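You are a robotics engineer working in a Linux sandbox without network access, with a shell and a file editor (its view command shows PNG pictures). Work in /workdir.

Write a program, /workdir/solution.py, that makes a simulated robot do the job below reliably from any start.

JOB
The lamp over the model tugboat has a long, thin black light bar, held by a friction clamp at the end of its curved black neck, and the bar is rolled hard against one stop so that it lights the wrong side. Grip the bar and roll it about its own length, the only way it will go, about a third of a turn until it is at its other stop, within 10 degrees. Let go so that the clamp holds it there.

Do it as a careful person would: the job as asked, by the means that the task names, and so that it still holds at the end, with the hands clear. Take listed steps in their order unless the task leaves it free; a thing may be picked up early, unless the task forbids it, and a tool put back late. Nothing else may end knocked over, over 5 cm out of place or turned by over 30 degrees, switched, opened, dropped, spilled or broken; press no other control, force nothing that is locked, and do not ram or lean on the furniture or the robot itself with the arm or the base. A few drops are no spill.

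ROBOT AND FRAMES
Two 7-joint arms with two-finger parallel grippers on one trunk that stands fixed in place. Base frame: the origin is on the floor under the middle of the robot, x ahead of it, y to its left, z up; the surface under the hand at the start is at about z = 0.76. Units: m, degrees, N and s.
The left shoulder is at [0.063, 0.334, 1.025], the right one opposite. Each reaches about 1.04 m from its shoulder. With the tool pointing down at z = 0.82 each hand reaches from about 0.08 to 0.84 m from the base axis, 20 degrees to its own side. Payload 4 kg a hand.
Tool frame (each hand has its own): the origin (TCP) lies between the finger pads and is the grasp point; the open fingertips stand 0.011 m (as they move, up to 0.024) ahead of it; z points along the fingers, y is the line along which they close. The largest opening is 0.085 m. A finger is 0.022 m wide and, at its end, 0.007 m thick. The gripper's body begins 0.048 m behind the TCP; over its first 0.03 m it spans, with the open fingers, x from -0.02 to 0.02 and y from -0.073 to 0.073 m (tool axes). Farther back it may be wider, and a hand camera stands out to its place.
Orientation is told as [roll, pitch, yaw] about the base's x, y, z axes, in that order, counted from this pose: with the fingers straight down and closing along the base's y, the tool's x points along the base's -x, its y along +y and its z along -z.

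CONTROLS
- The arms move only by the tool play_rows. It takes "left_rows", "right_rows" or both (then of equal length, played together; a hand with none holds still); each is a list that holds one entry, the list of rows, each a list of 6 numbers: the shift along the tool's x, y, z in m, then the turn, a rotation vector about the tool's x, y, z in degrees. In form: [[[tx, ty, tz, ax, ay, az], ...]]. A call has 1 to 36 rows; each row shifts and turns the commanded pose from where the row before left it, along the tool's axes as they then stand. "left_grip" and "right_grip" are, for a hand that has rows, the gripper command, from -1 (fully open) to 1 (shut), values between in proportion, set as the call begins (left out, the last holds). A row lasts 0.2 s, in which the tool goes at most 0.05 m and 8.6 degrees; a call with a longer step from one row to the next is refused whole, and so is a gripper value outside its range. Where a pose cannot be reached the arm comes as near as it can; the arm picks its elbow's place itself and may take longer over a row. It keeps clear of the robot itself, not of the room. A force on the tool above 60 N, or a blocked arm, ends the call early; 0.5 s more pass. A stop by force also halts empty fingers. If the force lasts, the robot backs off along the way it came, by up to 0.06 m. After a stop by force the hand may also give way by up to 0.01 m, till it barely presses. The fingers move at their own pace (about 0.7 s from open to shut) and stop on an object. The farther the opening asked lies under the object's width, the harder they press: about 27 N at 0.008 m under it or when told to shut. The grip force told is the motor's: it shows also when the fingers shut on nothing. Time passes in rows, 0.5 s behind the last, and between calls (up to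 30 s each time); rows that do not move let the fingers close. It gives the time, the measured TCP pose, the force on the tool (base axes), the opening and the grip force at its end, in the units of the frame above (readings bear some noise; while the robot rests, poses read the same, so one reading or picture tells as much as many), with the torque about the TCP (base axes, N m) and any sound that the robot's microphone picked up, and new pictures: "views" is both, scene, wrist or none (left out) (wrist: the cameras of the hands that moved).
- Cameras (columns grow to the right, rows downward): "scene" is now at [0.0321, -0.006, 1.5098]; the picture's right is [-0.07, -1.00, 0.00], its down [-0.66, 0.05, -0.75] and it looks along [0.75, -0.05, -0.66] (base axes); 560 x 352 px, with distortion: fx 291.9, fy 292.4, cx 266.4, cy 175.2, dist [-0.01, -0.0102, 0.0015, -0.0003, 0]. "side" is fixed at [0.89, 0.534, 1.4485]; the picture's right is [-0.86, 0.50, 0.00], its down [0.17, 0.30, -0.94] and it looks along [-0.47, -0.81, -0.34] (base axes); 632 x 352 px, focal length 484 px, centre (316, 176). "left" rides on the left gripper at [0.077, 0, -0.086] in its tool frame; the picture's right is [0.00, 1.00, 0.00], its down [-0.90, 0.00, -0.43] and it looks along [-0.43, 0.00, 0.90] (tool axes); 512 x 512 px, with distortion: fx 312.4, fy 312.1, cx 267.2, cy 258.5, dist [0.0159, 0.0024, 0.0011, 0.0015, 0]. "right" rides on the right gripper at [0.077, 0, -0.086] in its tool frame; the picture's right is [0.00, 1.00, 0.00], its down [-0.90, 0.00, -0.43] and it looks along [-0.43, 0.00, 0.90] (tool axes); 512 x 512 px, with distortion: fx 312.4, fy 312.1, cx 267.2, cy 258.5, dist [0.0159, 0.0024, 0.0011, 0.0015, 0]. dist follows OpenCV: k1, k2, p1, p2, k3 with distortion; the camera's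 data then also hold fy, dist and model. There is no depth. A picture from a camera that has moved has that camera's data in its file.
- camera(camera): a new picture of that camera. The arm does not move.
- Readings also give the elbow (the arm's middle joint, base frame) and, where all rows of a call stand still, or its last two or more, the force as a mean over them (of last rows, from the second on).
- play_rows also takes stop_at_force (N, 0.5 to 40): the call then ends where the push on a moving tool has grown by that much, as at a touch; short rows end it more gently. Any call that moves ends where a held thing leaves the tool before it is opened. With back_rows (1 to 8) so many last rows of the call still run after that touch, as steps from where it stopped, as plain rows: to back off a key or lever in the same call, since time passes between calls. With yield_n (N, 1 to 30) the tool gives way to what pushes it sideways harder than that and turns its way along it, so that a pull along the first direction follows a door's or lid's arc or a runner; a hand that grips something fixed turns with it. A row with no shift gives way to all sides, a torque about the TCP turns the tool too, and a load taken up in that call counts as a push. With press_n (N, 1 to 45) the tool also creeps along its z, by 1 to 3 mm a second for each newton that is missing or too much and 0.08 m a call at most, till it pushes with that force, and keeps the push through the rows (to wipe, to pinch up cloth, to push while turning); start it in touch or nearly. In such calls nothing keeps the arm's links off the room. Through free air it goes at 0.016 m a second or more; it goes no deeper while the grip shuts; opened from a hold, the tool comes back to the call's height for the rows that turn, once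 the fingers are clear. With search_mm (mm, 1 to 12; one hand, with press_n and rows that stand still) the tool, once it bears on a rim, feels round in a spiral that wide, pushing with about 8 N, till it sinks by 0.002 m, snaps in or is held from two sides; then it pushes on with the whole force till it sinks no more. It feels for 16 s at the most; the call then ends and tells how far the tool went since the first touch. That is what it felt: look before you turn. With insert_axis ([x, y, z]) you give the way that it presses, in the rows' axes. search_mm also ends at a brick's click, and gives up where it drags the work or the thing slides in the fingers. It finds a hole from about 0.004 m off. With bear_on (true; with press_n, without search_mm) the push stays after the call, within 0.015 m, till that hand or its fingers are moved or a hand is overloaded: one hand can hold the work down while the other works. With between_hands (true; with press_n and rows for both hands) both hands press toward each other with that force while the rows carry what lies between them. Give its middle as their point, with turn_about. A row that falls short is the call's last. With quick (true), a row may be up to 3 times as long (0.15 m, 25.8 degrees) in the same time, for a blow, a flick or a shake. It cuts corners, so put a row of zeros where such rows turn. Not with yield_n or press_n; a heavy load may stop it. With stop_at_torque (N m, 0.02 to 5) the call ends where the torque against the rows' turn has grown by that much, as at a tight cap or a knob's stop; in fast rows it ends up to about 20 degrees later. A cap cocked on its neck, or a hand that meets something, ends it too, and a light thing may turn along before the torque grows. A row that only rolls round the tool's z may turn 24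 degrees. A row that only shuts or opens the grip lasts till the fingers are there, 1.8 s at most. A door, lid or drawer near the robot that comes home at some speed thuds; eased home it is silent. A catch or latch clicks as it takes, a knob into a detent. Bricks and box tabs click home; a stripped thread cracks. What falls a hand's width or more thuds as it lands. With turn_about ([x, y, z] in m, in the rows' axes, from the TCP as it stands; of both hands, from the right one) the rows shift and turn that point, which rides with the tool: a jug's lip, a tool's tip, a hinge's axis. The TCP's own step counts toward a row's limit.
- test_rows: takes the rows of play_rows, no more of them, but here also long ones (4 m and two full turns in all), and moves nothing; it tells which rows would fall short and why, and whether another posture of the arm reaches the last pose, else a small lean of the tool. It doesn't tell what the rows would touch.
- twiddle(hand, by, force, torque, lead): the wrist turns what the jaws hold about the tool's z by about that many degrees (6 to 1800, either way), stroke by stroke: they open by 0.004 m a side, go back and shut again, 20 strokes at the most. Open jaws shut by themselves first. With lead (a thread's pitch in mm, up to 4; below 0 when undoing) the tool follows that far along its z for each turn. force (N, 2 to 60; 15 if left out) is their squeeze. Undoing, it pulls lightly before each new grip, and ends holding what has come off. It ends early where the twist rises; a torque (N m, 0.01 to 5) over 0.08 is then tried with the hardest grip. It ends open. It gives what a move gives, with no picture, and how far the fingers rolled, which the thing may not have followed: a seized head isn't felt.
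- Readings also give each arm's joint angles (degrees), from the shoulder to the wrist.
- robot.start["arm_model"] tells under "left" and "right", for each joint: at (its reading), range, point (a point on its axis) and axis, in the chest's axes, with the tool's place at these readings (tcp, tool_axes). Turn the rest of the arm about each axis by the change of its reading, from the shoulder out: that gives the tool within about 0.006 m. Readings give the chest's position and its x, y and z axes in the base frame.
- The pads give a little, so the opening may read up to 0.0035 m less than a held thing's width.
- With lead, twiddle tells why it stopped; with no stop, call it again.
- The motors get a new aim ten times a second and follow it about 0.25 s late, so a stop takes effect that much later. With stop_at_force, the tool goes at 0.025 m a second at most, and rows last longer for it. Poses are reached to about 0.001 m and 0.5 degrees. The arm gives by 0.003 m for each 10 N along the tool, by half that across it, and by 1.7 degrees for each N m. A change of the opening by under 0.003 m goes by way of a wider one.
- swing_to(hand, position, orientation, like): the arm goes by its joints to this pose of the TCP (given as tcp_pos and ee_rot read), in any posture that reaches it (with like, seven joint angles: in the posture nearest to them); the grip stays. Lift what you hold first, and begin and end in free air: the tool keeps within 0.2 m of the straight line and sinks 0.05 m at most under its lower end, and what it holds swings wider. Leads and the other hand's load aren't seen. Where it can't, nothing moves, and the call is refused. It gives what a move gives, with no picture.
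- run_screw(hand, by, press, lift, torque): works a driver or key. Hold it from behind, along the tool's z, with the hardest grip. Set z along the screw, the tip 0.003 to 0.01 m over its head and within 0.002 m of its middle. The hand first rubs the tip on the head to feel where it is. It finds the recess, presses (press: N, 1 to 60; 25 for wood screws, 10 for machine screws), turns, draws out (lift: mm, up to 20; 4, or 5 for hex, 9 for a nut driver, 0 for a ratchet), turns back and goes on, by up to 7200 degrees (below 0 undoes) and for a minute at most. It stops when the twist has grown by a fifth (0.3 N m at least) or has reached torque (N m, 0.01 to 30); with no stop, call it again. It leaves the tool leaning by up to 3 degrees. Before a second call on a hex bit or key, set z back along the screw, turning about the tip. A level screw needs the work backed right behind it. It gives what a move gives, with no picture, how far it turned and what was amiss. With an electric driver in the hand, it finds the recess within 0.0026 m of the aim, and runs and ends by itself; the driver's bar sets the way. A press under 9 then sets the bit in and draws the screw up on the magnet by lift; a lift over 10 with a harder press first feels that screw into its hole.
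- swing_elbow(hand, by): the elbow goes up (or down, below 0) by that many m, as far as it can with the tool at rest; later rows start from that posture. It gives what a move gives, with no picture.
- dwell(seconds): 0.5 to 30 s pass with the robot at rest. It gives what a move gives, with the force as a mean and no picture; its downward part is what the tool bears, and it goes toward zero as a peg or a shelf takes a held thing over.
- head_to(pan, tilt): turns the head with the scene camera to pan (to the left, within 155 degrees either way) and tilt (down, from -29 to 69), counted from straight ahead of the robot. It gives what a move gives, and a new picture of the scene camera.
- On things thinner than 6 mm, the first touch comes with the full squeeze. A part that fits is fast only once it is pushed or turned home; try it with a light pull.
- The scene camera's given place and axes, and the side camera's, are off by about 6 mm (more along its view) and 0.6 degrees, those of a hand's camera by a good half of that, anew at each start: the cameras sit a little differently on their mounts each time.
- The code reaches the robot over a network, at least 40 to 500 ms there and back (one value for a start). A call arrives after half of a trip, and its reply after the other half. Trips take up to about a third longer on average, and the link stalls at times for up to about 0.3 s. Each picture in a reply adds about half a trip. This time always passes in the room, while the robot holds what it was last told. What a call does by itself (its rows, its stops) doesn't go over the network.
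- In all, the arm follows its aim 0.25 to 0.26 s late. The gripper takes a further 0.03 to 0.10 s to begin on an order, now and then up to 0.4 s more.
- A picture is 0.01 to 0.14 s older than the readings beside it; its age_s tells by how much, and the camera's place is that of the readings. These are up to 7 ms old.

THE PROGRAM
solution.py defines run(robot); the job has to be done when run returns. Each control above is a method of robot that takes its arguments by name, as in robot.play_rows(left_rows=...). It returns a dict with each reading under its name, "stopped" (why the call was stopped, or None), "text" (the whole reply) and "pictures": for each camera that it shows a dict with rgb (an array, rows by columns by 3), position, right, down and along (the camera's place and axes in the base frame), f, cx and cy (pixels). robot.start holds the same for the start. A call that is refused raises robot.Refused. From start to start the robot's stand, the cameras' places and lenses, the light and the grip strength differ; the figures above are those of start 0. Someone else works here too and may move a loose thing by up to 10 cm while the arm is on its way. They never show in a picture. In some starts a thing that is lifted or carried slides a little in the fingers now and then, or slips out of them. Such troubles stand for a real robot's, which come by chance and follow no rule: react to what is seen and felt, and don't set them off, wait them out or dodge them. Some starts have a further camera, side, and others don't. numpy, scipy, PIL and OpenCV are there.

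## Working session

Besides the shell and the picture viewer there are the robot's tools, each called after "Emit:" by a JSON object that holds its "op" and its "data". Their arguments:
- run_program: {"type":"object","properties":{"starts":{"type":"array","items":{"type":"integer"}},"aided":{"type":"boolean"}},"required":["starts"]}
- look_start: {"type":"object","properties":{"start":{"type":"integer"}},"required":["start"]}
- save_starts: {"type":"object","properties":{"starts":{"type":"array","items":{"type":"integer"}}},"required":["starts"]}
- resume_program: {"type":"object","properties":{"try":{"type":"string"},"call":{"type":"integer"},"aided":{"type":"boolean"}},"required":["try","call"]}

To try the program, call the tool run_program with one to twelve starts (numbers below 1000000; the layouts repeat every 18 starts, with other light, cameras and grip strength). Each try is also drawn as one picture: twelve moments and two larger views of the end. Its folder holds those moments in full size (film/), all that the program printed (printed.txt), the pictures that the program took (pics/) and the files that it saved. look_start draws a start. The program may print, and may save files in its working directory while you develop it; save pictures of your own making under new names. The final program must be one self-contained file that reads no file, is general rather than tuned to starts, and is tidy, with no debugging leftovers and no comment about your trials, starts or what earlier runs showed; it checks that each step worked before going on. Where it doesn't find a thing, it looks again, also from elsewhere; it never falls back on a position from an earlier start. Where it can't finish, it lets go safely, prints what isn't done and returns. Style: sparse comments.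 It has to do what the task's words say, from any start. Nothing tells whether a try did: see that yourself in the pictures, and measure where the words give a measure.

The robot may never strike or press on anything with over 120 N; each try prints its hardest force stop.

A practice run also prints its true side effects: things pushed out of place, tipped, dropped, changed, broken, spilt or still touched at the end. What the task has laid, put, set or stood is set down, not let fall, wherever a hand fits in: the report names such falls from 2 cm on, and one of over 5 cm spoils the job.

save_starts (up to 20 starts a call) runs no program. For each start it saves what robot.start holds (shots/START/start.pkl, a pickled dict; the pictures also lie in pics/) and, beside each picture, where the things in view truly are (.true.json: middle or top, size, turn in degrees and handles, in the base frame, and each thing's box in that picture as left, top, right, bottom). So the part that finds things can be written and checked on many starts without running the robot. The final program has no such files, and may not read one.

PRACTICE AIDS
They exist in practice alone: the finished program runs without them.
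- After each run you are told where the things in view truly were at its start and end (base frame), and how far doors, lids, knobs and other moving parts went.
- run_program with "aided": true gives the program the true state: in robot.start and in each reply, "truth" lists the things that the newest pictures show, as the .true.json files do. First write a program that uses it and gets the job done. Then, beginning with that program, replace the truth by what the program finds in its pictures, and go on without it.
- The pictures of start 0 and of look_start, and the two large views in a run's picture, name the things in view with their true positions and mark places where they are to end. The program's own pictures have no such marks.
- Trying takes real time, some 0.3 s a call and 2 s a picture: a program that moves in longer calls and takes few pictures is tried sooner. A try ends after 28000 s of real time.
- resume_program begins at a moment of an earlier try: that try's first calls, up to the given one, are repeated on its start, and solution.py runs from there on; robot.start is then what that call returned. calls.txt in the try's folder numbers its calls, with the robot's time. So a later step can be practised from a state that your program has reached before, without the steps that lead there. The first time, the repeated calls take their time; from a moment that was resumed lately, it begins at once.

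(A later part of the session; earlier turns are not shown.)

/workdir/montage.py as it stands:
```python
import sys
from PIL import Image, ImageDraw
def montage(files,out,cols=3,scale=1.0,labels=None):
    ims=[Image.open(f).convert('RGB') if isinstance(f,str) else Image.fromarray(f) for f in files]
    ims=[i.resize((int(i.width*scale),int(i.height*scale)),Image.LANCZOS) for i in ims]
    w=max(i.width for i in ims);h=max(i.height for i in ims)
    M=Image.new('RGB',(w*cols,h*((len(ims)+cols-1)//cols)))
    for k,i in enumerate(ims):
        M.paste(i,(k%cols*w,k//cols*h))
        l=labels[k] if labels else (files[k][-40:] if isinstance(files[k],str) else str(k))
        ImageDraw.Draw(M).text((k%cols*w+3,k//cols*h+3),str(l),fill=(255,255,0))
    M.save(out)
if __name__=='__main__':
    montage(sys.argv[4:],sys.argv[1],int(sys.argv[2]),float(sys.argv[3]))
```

View /workdir/m1.png

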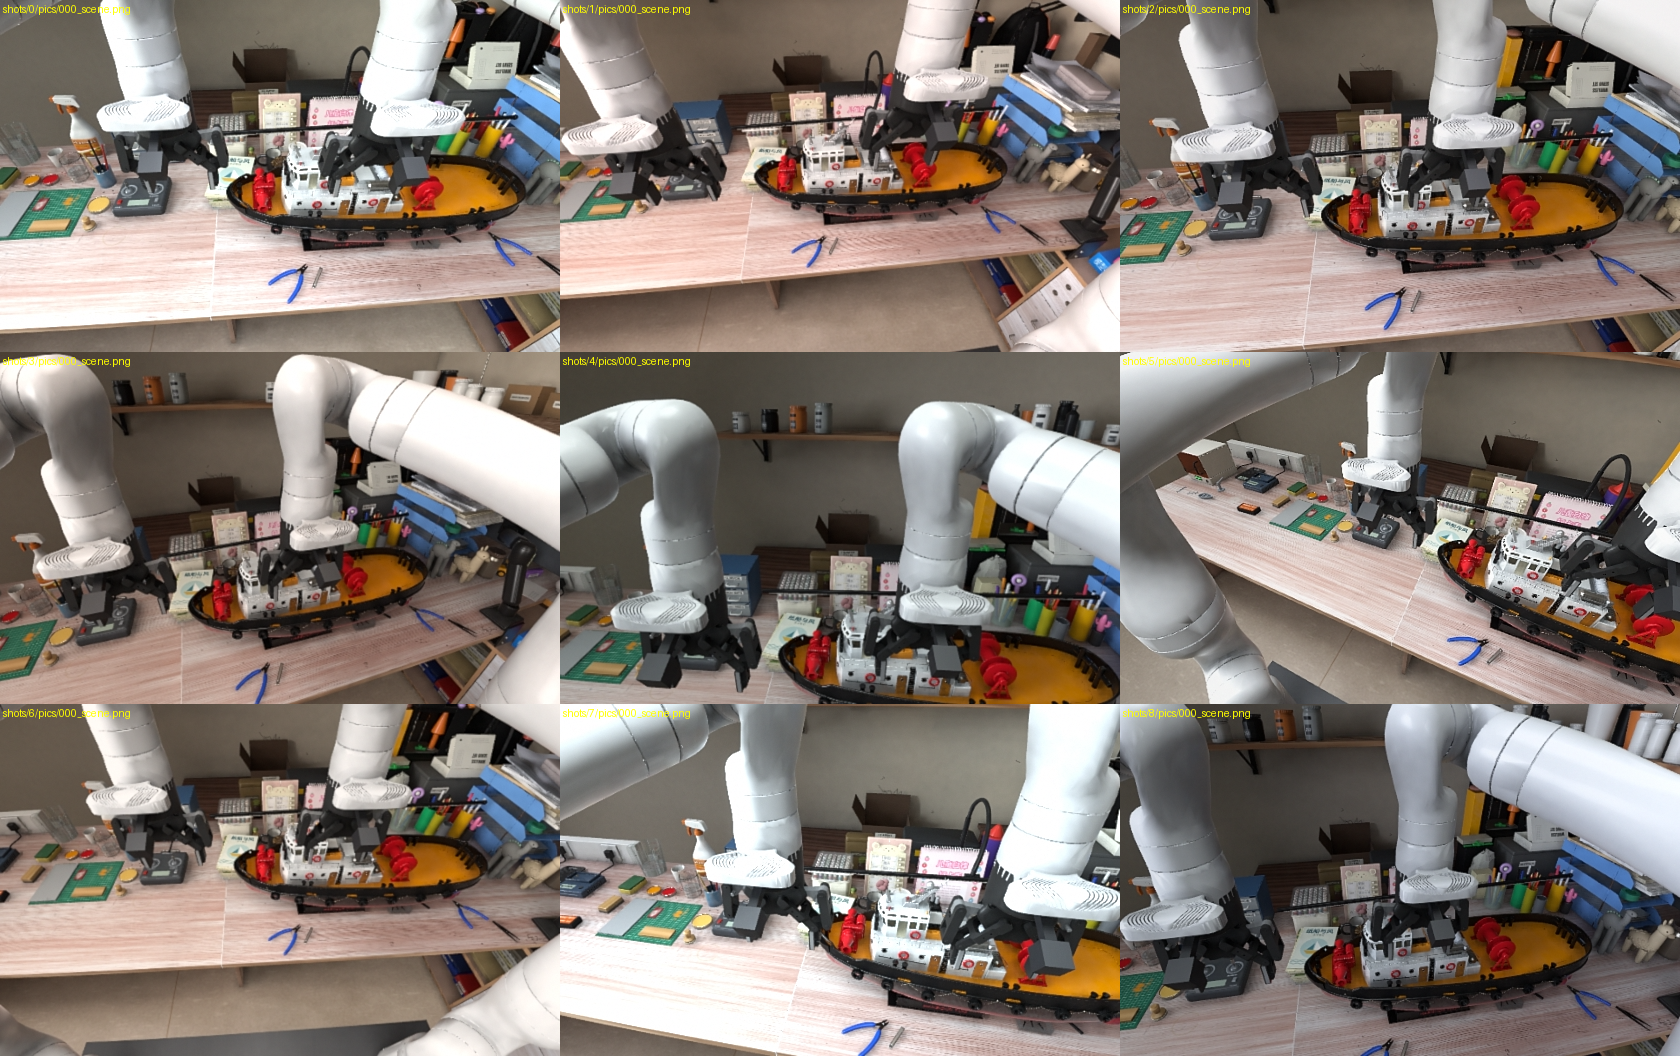

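View /workdir/m2.png

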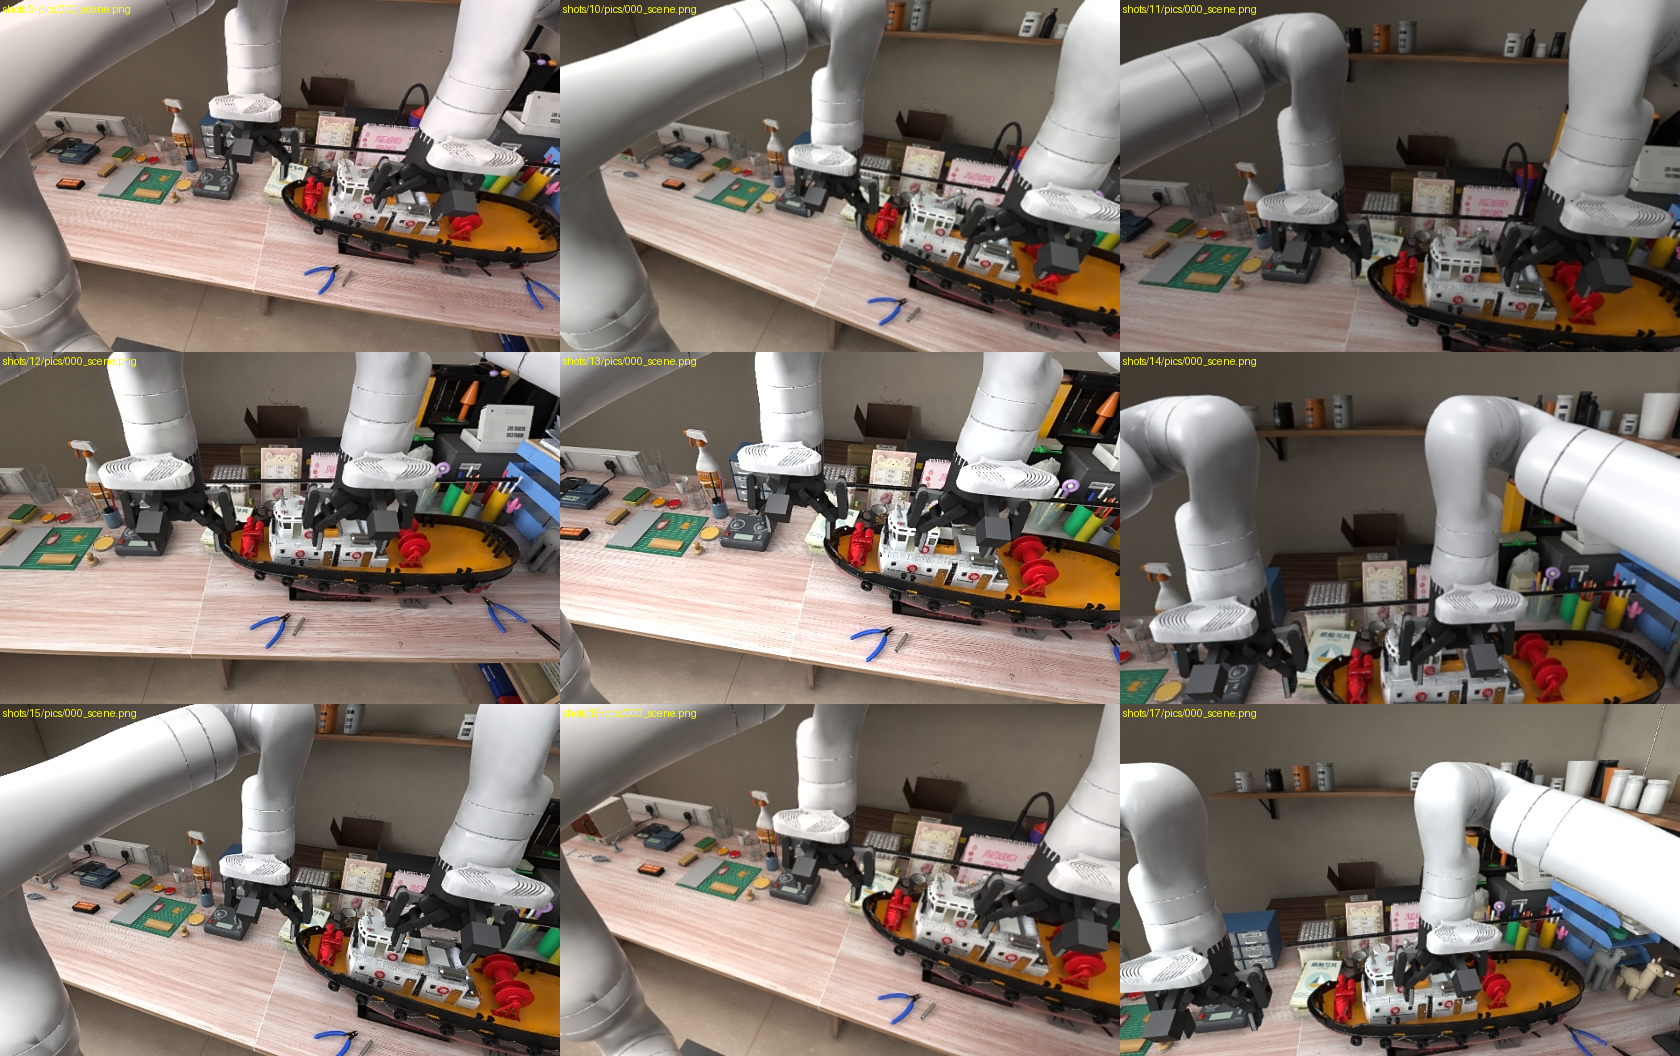

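View /workdir/m3.png

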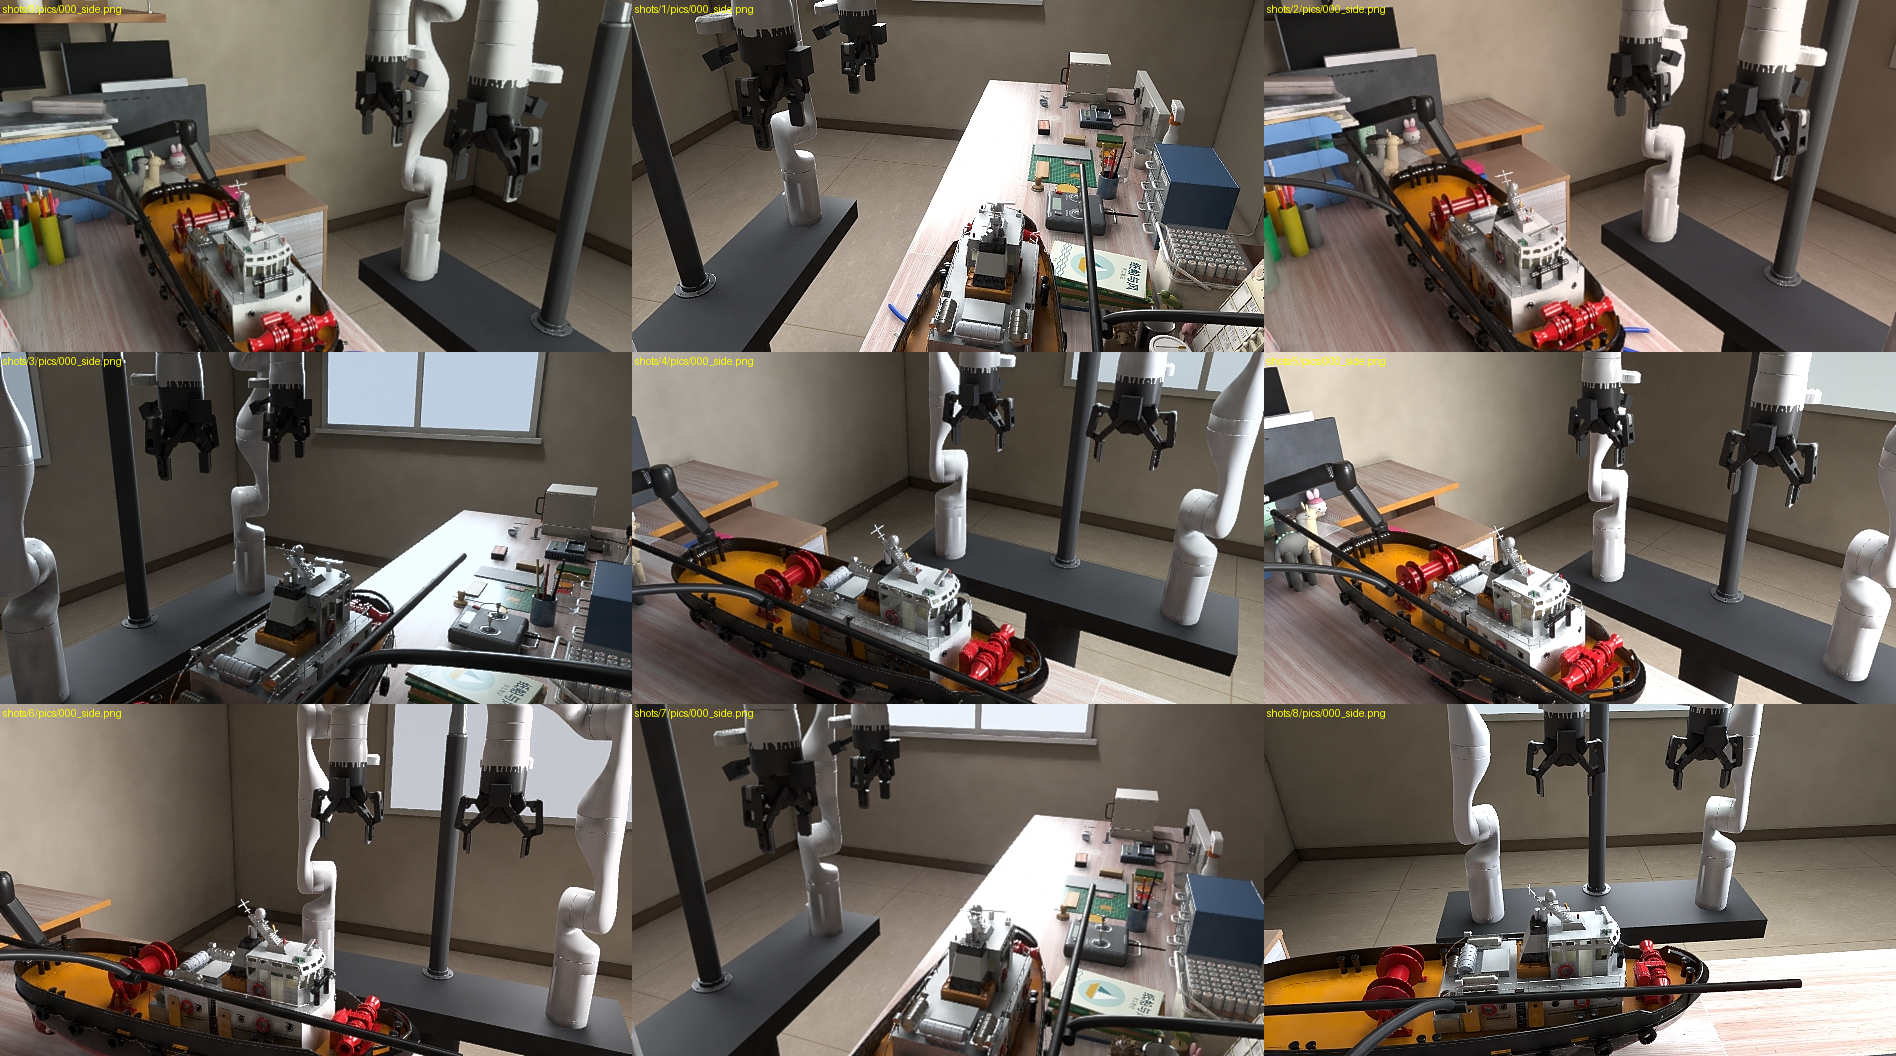

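View /workdir/m4.png

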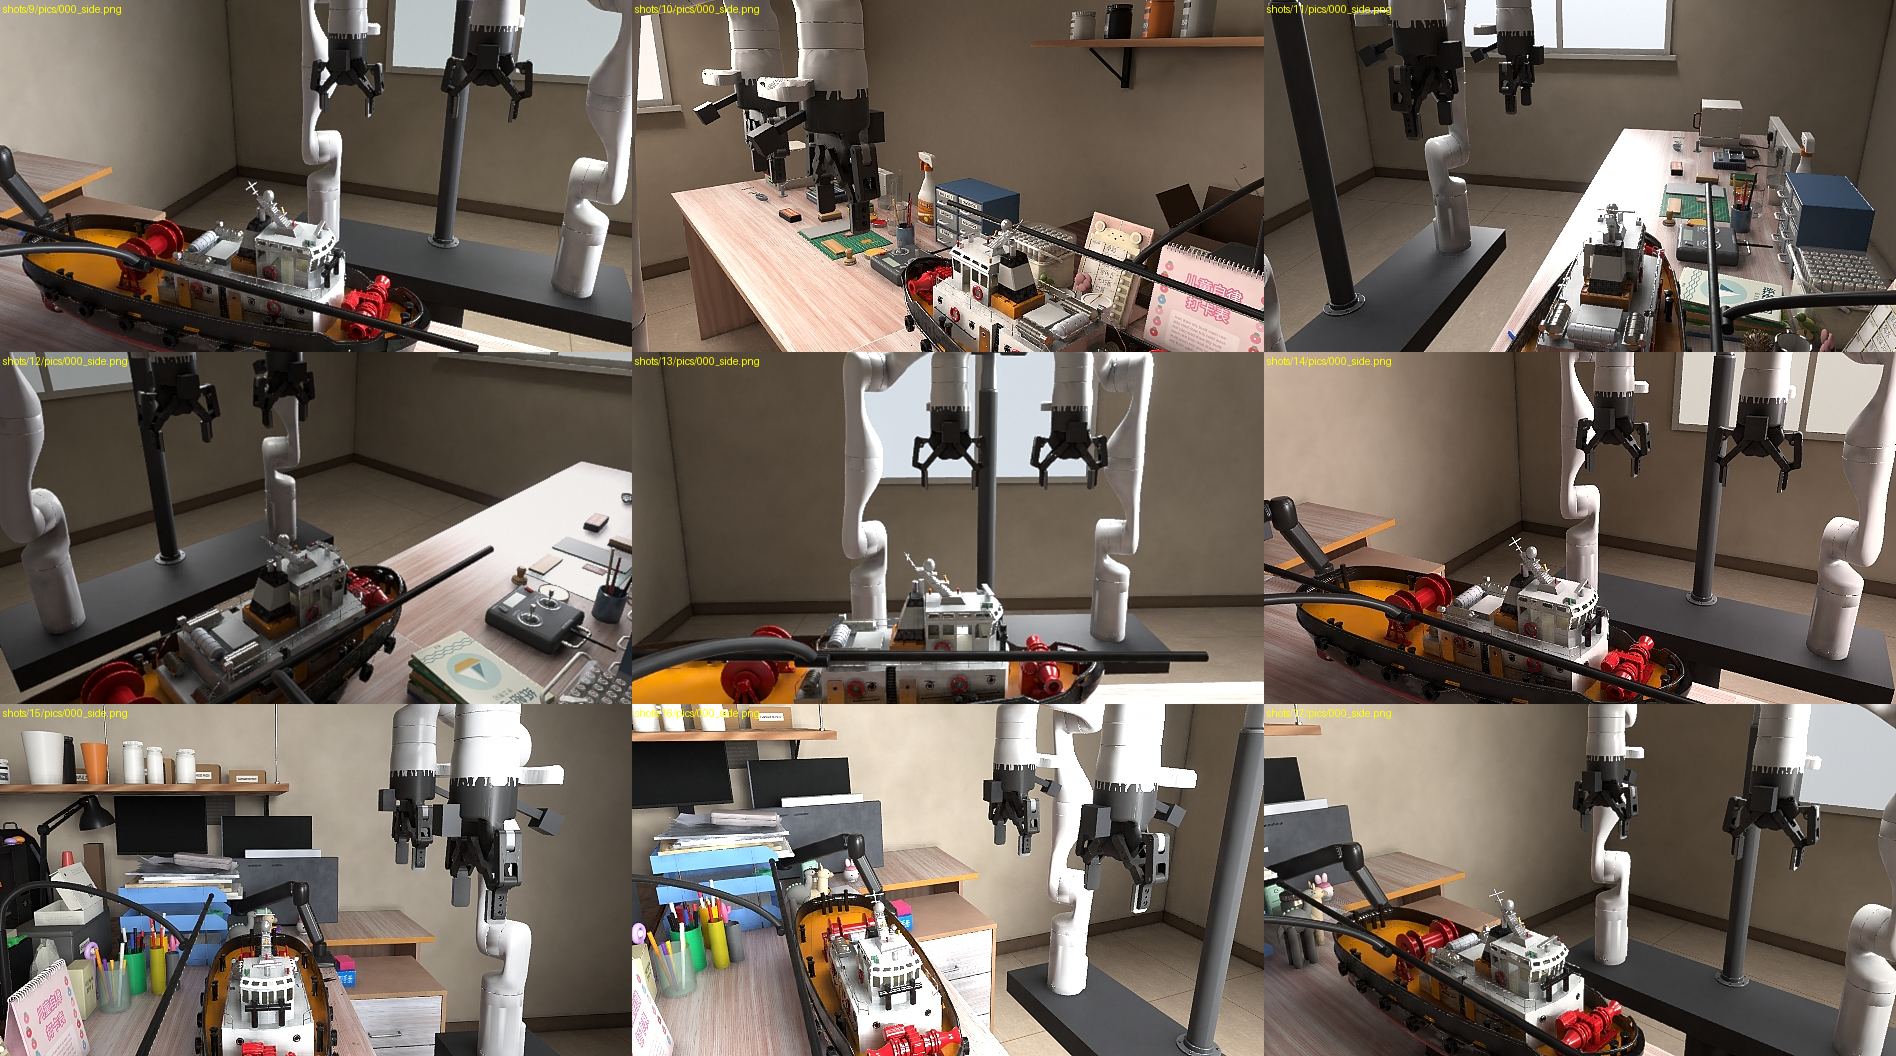

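```bash
cd /workdir; cat > base.py <<'E'
import numpy as np, pickle
from scipy.spatial.transform import Rotation as Rot
R0=np.diag([-1.,1,-1])
def unit(v):
    v=np.asarray(v,float); return v/np.linalg.norm(v)
def frame(z,x):
    z=unit(z); x=np.asarray(x,float); x=unit(x-z*(x@z)); return np.column_stack([x,np.cross(z,x),z])
class Bot:
    def __init__(s,robot): s.r=robot; s.s=robot.start
    def pose(s,h='left'):
        return np.array(s.s[h+'_tcp_pos']), Rot.from_euler('xyz',s.s[h+'_ee_rot'],degrees=True).as_matrix()@R0
    def rows(s,p,R,h='left',step=0.04,turn=8):
        p0,Ra=s.pose(h)
        rv=Rot.from_matrix(Ra.T@R).as_rotvec()
        n=int(max(1,np.ceil(np.linalg.norm(p-p0)/step),np.ceil(np.degrees(np.linalg.norm(rv))/turn)))
        out=[]
        for i in range(n):
            Ri=Ra@Rot.from_rotvec(rv*i/n).as_matrix()
            out.append([*map(float,Ri.T@(p-p0)/n),*map(float,np.degrees(rv)/n)])
        return out
    def play(s,rows,h='left',tag='',**k):
        s.s=s.r.play_rows(**{h+'_rows':[rows]},**k)
        q=s.s
        p,R=s.pose(h)
        print(tag,'t',q['t'],q[h+'_tcp_pos'],q[h+'_ee_rot'],'F',np.round(R.T@q[h+'_ft_force'],1),'T',np.round(R.T@q[h+'_wrist_torque'],3),'gap',q[h+'_finger_gap'],q[h+'_gripper_force'],q[h+'_joint angles'],q['stopped'])
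        return q
    def go(s,p,R,h='left',step=0.04,turn=8,**k):
        return s.play(s.rows(np.asarray(p,float),R,h,step,turn),h,**k)
def bar(s):
    for t in s.get('truth',[]):
        if isinstance(t,dict) and t.get('name')=='lamp bar': return t
E
cat base.py > solution.py; cat >> solution.py <<'E'
def run(robot):
    b=Bot(robot)
    print(str(robot.start['truth'])[:600])
    t=bar(robot.start)
    c=np.array(t['centre']); a=unit(c-np.array(t['handles'][0]))
    b.go([0.3,-0.5,1.25],R0,'right')
    end=c-a*0.44
    R=frame([0.6,-0.3,-0.6],[0,1,0])
    b.go([0.5,0.35,1.25],R0)
    q=robot.head_to(pan=-12,tilt=32); print(q['text'])
    for xx in ([-1,0,0],[-1,0,1],[0,0,1],[1,0,1]):
        R=frame(a,xx)
        print(robot.test_rows(left_rows=[b.rows(end-a*0.08,R)]))
        if xx==[-1,0,0]: b.go(end-a*0.08+[0,0,0.12],R,views='wrist')
        q=b.go(end-a*0.08,R,views='both')
    print(q['text'])
E
```

```text
(no output)
```

Emit:
{"op": "run_program", "data": {"starts": [8], "aided": true}}

```text
start 8: the program ran to its end; ended at 19 s after 12 calls; force stops 0; side effects: none; picture: runs/002_start8/film.png
truly, at the start (base frame, m): lamp bar middle [0.75, -0.291, 1.046], turned to -60.0 degrees (shut -60.0, open 60.0); radar scanner middle [0.6, -0.072, 1.074], turned to 0.0 degrees (shut 0.0, open 360.0); deckhouse middle [0.6, -0.199, 1.022], turned -90.0 degrees; tyre fender middle [0.486, -0.089, 0.892], turned to -0.0 degrees (shut 0.0, open 70.0); tyre fender middle [0.473, -0.184, 0.887], turned to -0.0 degrees (shut 0.0, open 70.0); tyre fender middle [0.5, -0.015, 0.899], turned to -0.0 degrees (shut 0.0, open 70.0); tyre fender middle [0.465, -0.287, 0.89], turned to -0.0 degrees (shut 0.0, open 70.0); anchor windlass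 drum middle [0.6, 0.018, 0.951], turned to 0.0 degrees (shut 0.0, open 360.0); tyre fender middle [0.462, -0.376, 0.898], turned to -0.0 degrees (shut 0.0, open 70.0); clipper lever middle [0.437, -0.128, 0.766], turned to -0.0 degrees (shut 0.0, open 30.0); cutter handle middle [0.409, -0.065, 0.765], turned to -0.0 degrees (shut 0.0, open 19.0)
truly, at the end (base frame, m): lamp bar middle [0.75, -0.291, 1.046], turned to -60.0 degrees (shut -60.0, open 60.0); craft booklet middle [0.807, 0.11, 0.828], turned -101.0 degrees; school book middle [0.806, 0.115, 0.823], turned -99.0 degrees; school book middle [0.808, 0.112, 0.816], turned -96.0 degrees; radar switch middle [0.722, 0.36, 0.806], turned to -12.0 degrees (shut -12.0, open 12.0); school book middle [0.818, 0.114, 0.805], turned -93.0 degrees; anchor windlass drum middle [0.6, 0.018, 0.951], turned to 0.0 degrees (shut 0.0, open 360.0); school book middle [0.812, 0.114, 0.793], turned -92.0 degrees; rudder stick middle [0.778, 0.375, 0.797], turned to 0.0 degrees (shut -28.0, open 28.0); tyre fender middle [0.7, -0.015, 0.899], turned to -0.0 degrees (shut 0.0, open 70.0); school book middle [0.813, 0.11, 0.779], turned -90.0 degrees; school book middle [0.813, 0.11, 0.765], turned -89.0 degrees; marker case lid middle [1.017, 0.128, 0.899], turned to -0.0 degrees (shut 0.0, open 105.0); radio transmitter middle [0.815, 0.42, 0.781], turned -90.0 degrees; throttle stick middle [0.778, 0.465, 0.797], turned to 0.0 degrees (shut -28.0, open 28.0); radar scanner middle [0.6, -0.072, 1.074], turned to 0.0 degrees (shut 0.0, open 360.0)
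truly, parts that move: lamp bar turns from -60 (shut) to 60 (open) degrees: -60 at the start, -60 to -60 on the way, -60 at the end; radar scanner turns from 0 (shut) to 360 (open) degrees: 0 at the start, 0 to 0 on the way, 0 at the end; tyre fender turns from 0 (shut) to 70 (open) degrees: -0 at the start, -0 to -0 on the way, -0 at the end; tyre fender turns from 0 (shut) to 70 (open) degrees: -0 at the start, -0 to -0 on the way, -0 at the end; tyre fender turns from 0 (shut) to 70 (open) degrees: -0 at the start, -0 to -0 on the way, -0 at the end; tyre fender turns from 0 (shut) to 70 (open) degrees: -0 at the start, -0 to -0 on the way, -0 at the end; anchor windlass drum turns from 0 (shut) to 360 (open) degrees: 0 at the start, 0 to 0 on the way, 0 at the end; tyre fender turns from 0 (shut) to 70 (open) degrees: -0 at the start, -0 to -0 on the way, -0 at the end
': [1.018, 0.128, 0.855], 'now': 0.0, 'shut_open': [-58.0, 45.0]}, {'name': 'anchor windlass drum', 'centre': [0.6, 0.018, 0.951], 'handles': [[0.538, 0.018, 0.951]], 'moves': 'turns', 'axis': [1.0, 0.0, 0.0], 'pivot': [0.6, 0.018, 0.951], 'now': 0.0, 'shut_open': [0.0, 360.0]}, {'name': 'school book', 'centre': [0.812, 0.114, 0.793], 'size': [0.142, 0.21, 0.012], 'yaw': -92.0, 'tilt': 0, 'foot_top_z': [0.787, 0.799]}, {'name': 'rudder stick', 'centre': [0.778, 0.375, 0.797], 'handles': [[0.778, 0.375, 0.832]], 'moves': 'turns', 'axis': [1.0, 0.0, 0.0], 'pivot': [0.778, 0.375, 0.794], 'now': 0.0, 'shut_open': [-28.0, 28.0]}, {'name': 'tyre fender', 'centre': [0.7, -0.015, 0.899], 'moves': 'turns', 'axis': [0.23, -0.97, 0.0], 'pivot': [0.7, -0.015, 0.905], 'now': -0.0, 'shut_open': [0.0, 70.0]}, {'name': 'school book', 'centre': [0.813, 0.11, 0.779], 'size': [0.142, 0.21, 0.016], 'yaw': -90.0, 'tilt':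 0, 'foot_top_z': [0.771, 0.787]}, {'name': 'art marker', 'centre': [0.962, 0.184, 0.832], 'size': [0.015, 0.015, 0.137], 'yaw': -90.0, 'tilt': 0, 'foot_top_z': [0.764, 0.901]}, {'name': 'art marker', 'centre': [0.961, 0.166, 0.832], 'size': [0.015, 0.015, 0.137], 'yaw': -77.0, 'tilt': 0, 'foot_top_z': [0.764, 0.901]}, {'name': 'school book', 'centre': [0.813, 0.11, 0.765], 'size': [0.142, 0.21, 0.011], 'yaw': -89.0, 'tilt': 0, 'foot_top_z': [0.76, 0.771]}, {'name': 'art marker', 'centre': [0.961, 0.147, 0.832], 'size': [0.015, 0.015, 0.137], 'yaw': -64.0, 'tilt': 0, 'foot_top_z': [0.764, 0.901]}], 'pictures': {}}
 t 19.1 [0.7492, 0.2276, 1.0353] [91.4, 45.0, -179.0] F [ 0.6  0.6 -0.3] T [-0.    -0.014 -0.   ] gap 0.0853 0.0 [-25.0, 92.0, -98.2, 22.2, 7.3, 93.1, 43.7] None
t: 19.1
left_tcp_pos: [0.7492, 0.2276, 1.0353]
left_ee_rot: [91.4, 45.0, -179.0]
left_ft_force: [0.0, 0.3, 0.8]
left_wrist_torque: [0.01, 0.0, -0.01]
left_finger_gap: 0.0853
left_gripper_force: 0.0
left_joint angles: [-25.0, 92.0, -98.2, 22.2, 7.3, 93.1, 43.7]
left_elbow: [0.4348, 0.5214, 1.0172]
right_tcp_pos: [0.3033, -0.4738, 1.246]
right_ee_rot: [0.0, 0.0, 0.0]
right_ft_force: [0.2, 0.5, -0.3]
right_wrist_torque: [-0.01, -0.02, 0.02]
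right_finger_gap: 0.0853
right_gripper_force: 0.0
right_joint angles: [76.4, -25.3, 62.0, 72.6, 25.2, 117.6, 175.4]
right_elbow: [0.0275, -0.5042, 1.4071]
left joints allow a turn about the tool's z of: [130.0, -220.0]
chest position: [0.0001, 0.0001, 1.0249]
chest axes: [[1.0, -0.0001, 0.0], [0.0001, 1.0, 0.0], [0.0, 0.0, 1.0]]
head pan, tilt: [-12.0, 32.0]
```

```bash
cd /workdir; ls -R runs/002_start8 | head -60; cut -c1-330 runs/002_start8/printed.txt | grep -v '^right_\|^left_'; python3 montage.py m1.png 3 1 runs/002_start8/pics/*left.png
```

```text
runs/002_start8:
calls.txt
film
film.png
pics
printed.txt
solution.py

runs/002_start8/film:
00_0s.png
01_6s.png
02_6s.png
03_7s.png
04_13s.png
05_13s.png
06_15s.png
07_15s.png
08_17s.png
09_19s.png
10_19s.png
11_19s.png

runs/002_start8/pics:
000_left.json
000_left.png
000_right.json
000_right.png
000_scene.json
000_scene.png
000_side.json
000_side.png
004_scene.json
004_scene.png
006_left.json
006_left.png
007_left.json
007_left.png
007_scene.json
007_scene.png
009_left.json
009_left.png
009_scene.json
009_scene.png
011_left.json
011_left.png
011_scene.json
011_scene.png
013_left.json
013_left.png
013_scene.json
013_scene.png
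[{'name': 'lamp bar', 'centre': [0.75, -0.291, 1.046], 'handles': [[0.75, -0.01, 1.04]], 'moves': 'turns', 'axis': [0.0, -1.0, 0.02], 'pivot': [0.75, -0.303, 1.046], 'now': -60.0, 'shut_open': [-60.0, 60.0]}, {'name': 'radar scanner', 'centre': [0.6, -0.072, 1.074], 'moves': 'turns', 'axis': [0.0, 0.0, 1.0], 'pivot': [0.6, -0.07
 t 3.3 [0.3034, -0.4739, 1.246] [0.2, 0.0, 0.0] F [0.1 0.5 0.1] T [ 0.04  0.03 -0.01] gap 0.0853 0.2 [76.4, -25.4, 62.0, 72.5, 25.1, 117.6, 175.4] None
 t 5.6 [0.4983, 0.3518, 1.2478] [-0.1, 0.0, 0.0] F [ 0.4 -0.4  0.2] T [ 0.01  0.03 -0.  ] gap 0.0853 0.1 [-15.4, 24.1, -28.0, 40.2, 12.4, 117.6, 175.4] None
t: 6.8
chest position: [0.0001, 0.0001, 1.0249]
chest axes: [[1.0, 0.0, 0.0], [0.0, 1.0, 0.0], [0.0, 0.0, 1.0]]
head pan, tilt: [-12.0, 32.0]
{'stopped': None, 'text': 'every row is in reach', 'every row is in reach': '', 'truth': [{'name': 'lamp bar', 'centre': [0.75, -0.291, 1.046], 'handles': [[0.75, -0.01, 1.04]], 'moves': 'turns', 'axis': [0.0, -1.0, 0.02], 'pivot': [0.75, -0.303, 1.046], 'now': -60.0, 'shut_open': [-60.0, 60.0]}, {'name': 'tyre fender', 'centre'
 t 10.3 [0.7514, 0.2271, 1.1569] [-91.2, 0.0, 0.0] F [ 0.3 -0.6 -0.7] T [-0.03 -0.   -0.01] gap 0.0853 0.0 [-19.5, 78.4, -50.7, 9.3, -42.8, 102.0, 174.0] None
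 t 12.8 [0.7499, 0.2308, 1.0344] [-91.1, 0.0, 0.1] F [ 0.2  0.3 -0.1] T [ 0.05 -0.01  0.  ] gap 0.0853 0.1 [-24.0, 94.5, -114.6, 21.6, 23.1, 94.2, 175.4] None
{'stopped': None, 'text': 'every row is in reach', 'every row is in reach': '', 'truth': [{'name': 'lamp bar', 'centre': [0.75, -0.291, 1.046], 'handles': [[0.75, -0.01, 1.04]], 'moves': 'turns', 'axis': [0.0, -1.0, 0.02], 'pivot': [0.75, -0.303, 1.046], 'now': -60.0, 'shut_open': [-60.0, 60.0]}, {'name': 'craft booklet', 'centr
 t 15.0 [0.7512, 0.2278, 1.0348] [-92.0, 45.1, -1.5] F [-0.8  0.5 -0. ] T [ 0.022  0.021 -0.03 ] gap 0.0853 0.0 [-23.9, 93.6, -108.0, 20.9, 16.5, 94.0, 131.8] None
{'stopped': None, 'text': 'every row is in reach', 'every row is in reach': '', 'truth': [{'name': 'lamp bar', 'centre': [0.75, -0.291, 1.046], 'handles': [[0.75, -0.01, 1.04]], 'moves': 'turns', 'axis': [0.0, -1.0, 0.02], 'pivot': [0.75, -0.303, 1.046], 'now': -60.0, 'shut_open': [-60.0, 60.0]}, {'name': 'craft booklet', 'centr
 t 17.0 [0.7499, 0.2292, 1.0351] [-179.6, 89.0, -89.6] F [-0.1  0.2  0.3] T [ 0.04  -0.     0.021] gap 0.0853 0.1 [-24.6, 93.1, -105.0, 21.7, 13.9, 93.6, 87.3] None
{'stopped': None, 'text': 'every row is in reach', 'every row is in reach': '', 'truth': [{'name': 'lamp bar', 'centre': [0.75, -0.291, 1.046], 'handles': [[0.75, -0.01, 1.04]], 'moves': 'turns', 'axis': [0.0, -1.0, 0.02], 'pivot': [0.75, -0.303, 1.046], 'now': -60.0, 'shut_open': [-60.0, 60.0]}, {'name': 'craft booklet', 'centr
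 t 19.1 [0.7492, 0.2276, 1.0353] [91.4, 45.0, -179.0] F [ 0.6  0.6 -0.3] T [-0.    -0.014 -0.   ] gap 0.0853 0.0 [-25.0, 92.0, -98.2, 22.2, 7.3, 93.1, 43.7] None
t: 19.1
left joints allow a turn about the tool's z of: [130.0, -220.0]
chest position: [0.0001, 0.0001, 1.0249]
chest axes: [[1.0, -0.0001, 0.0], [0.0001, 1.0, 0.0], [0.0, 0.0, 1.0]]
head pan, tilt: [-12.0, 32.0]
```

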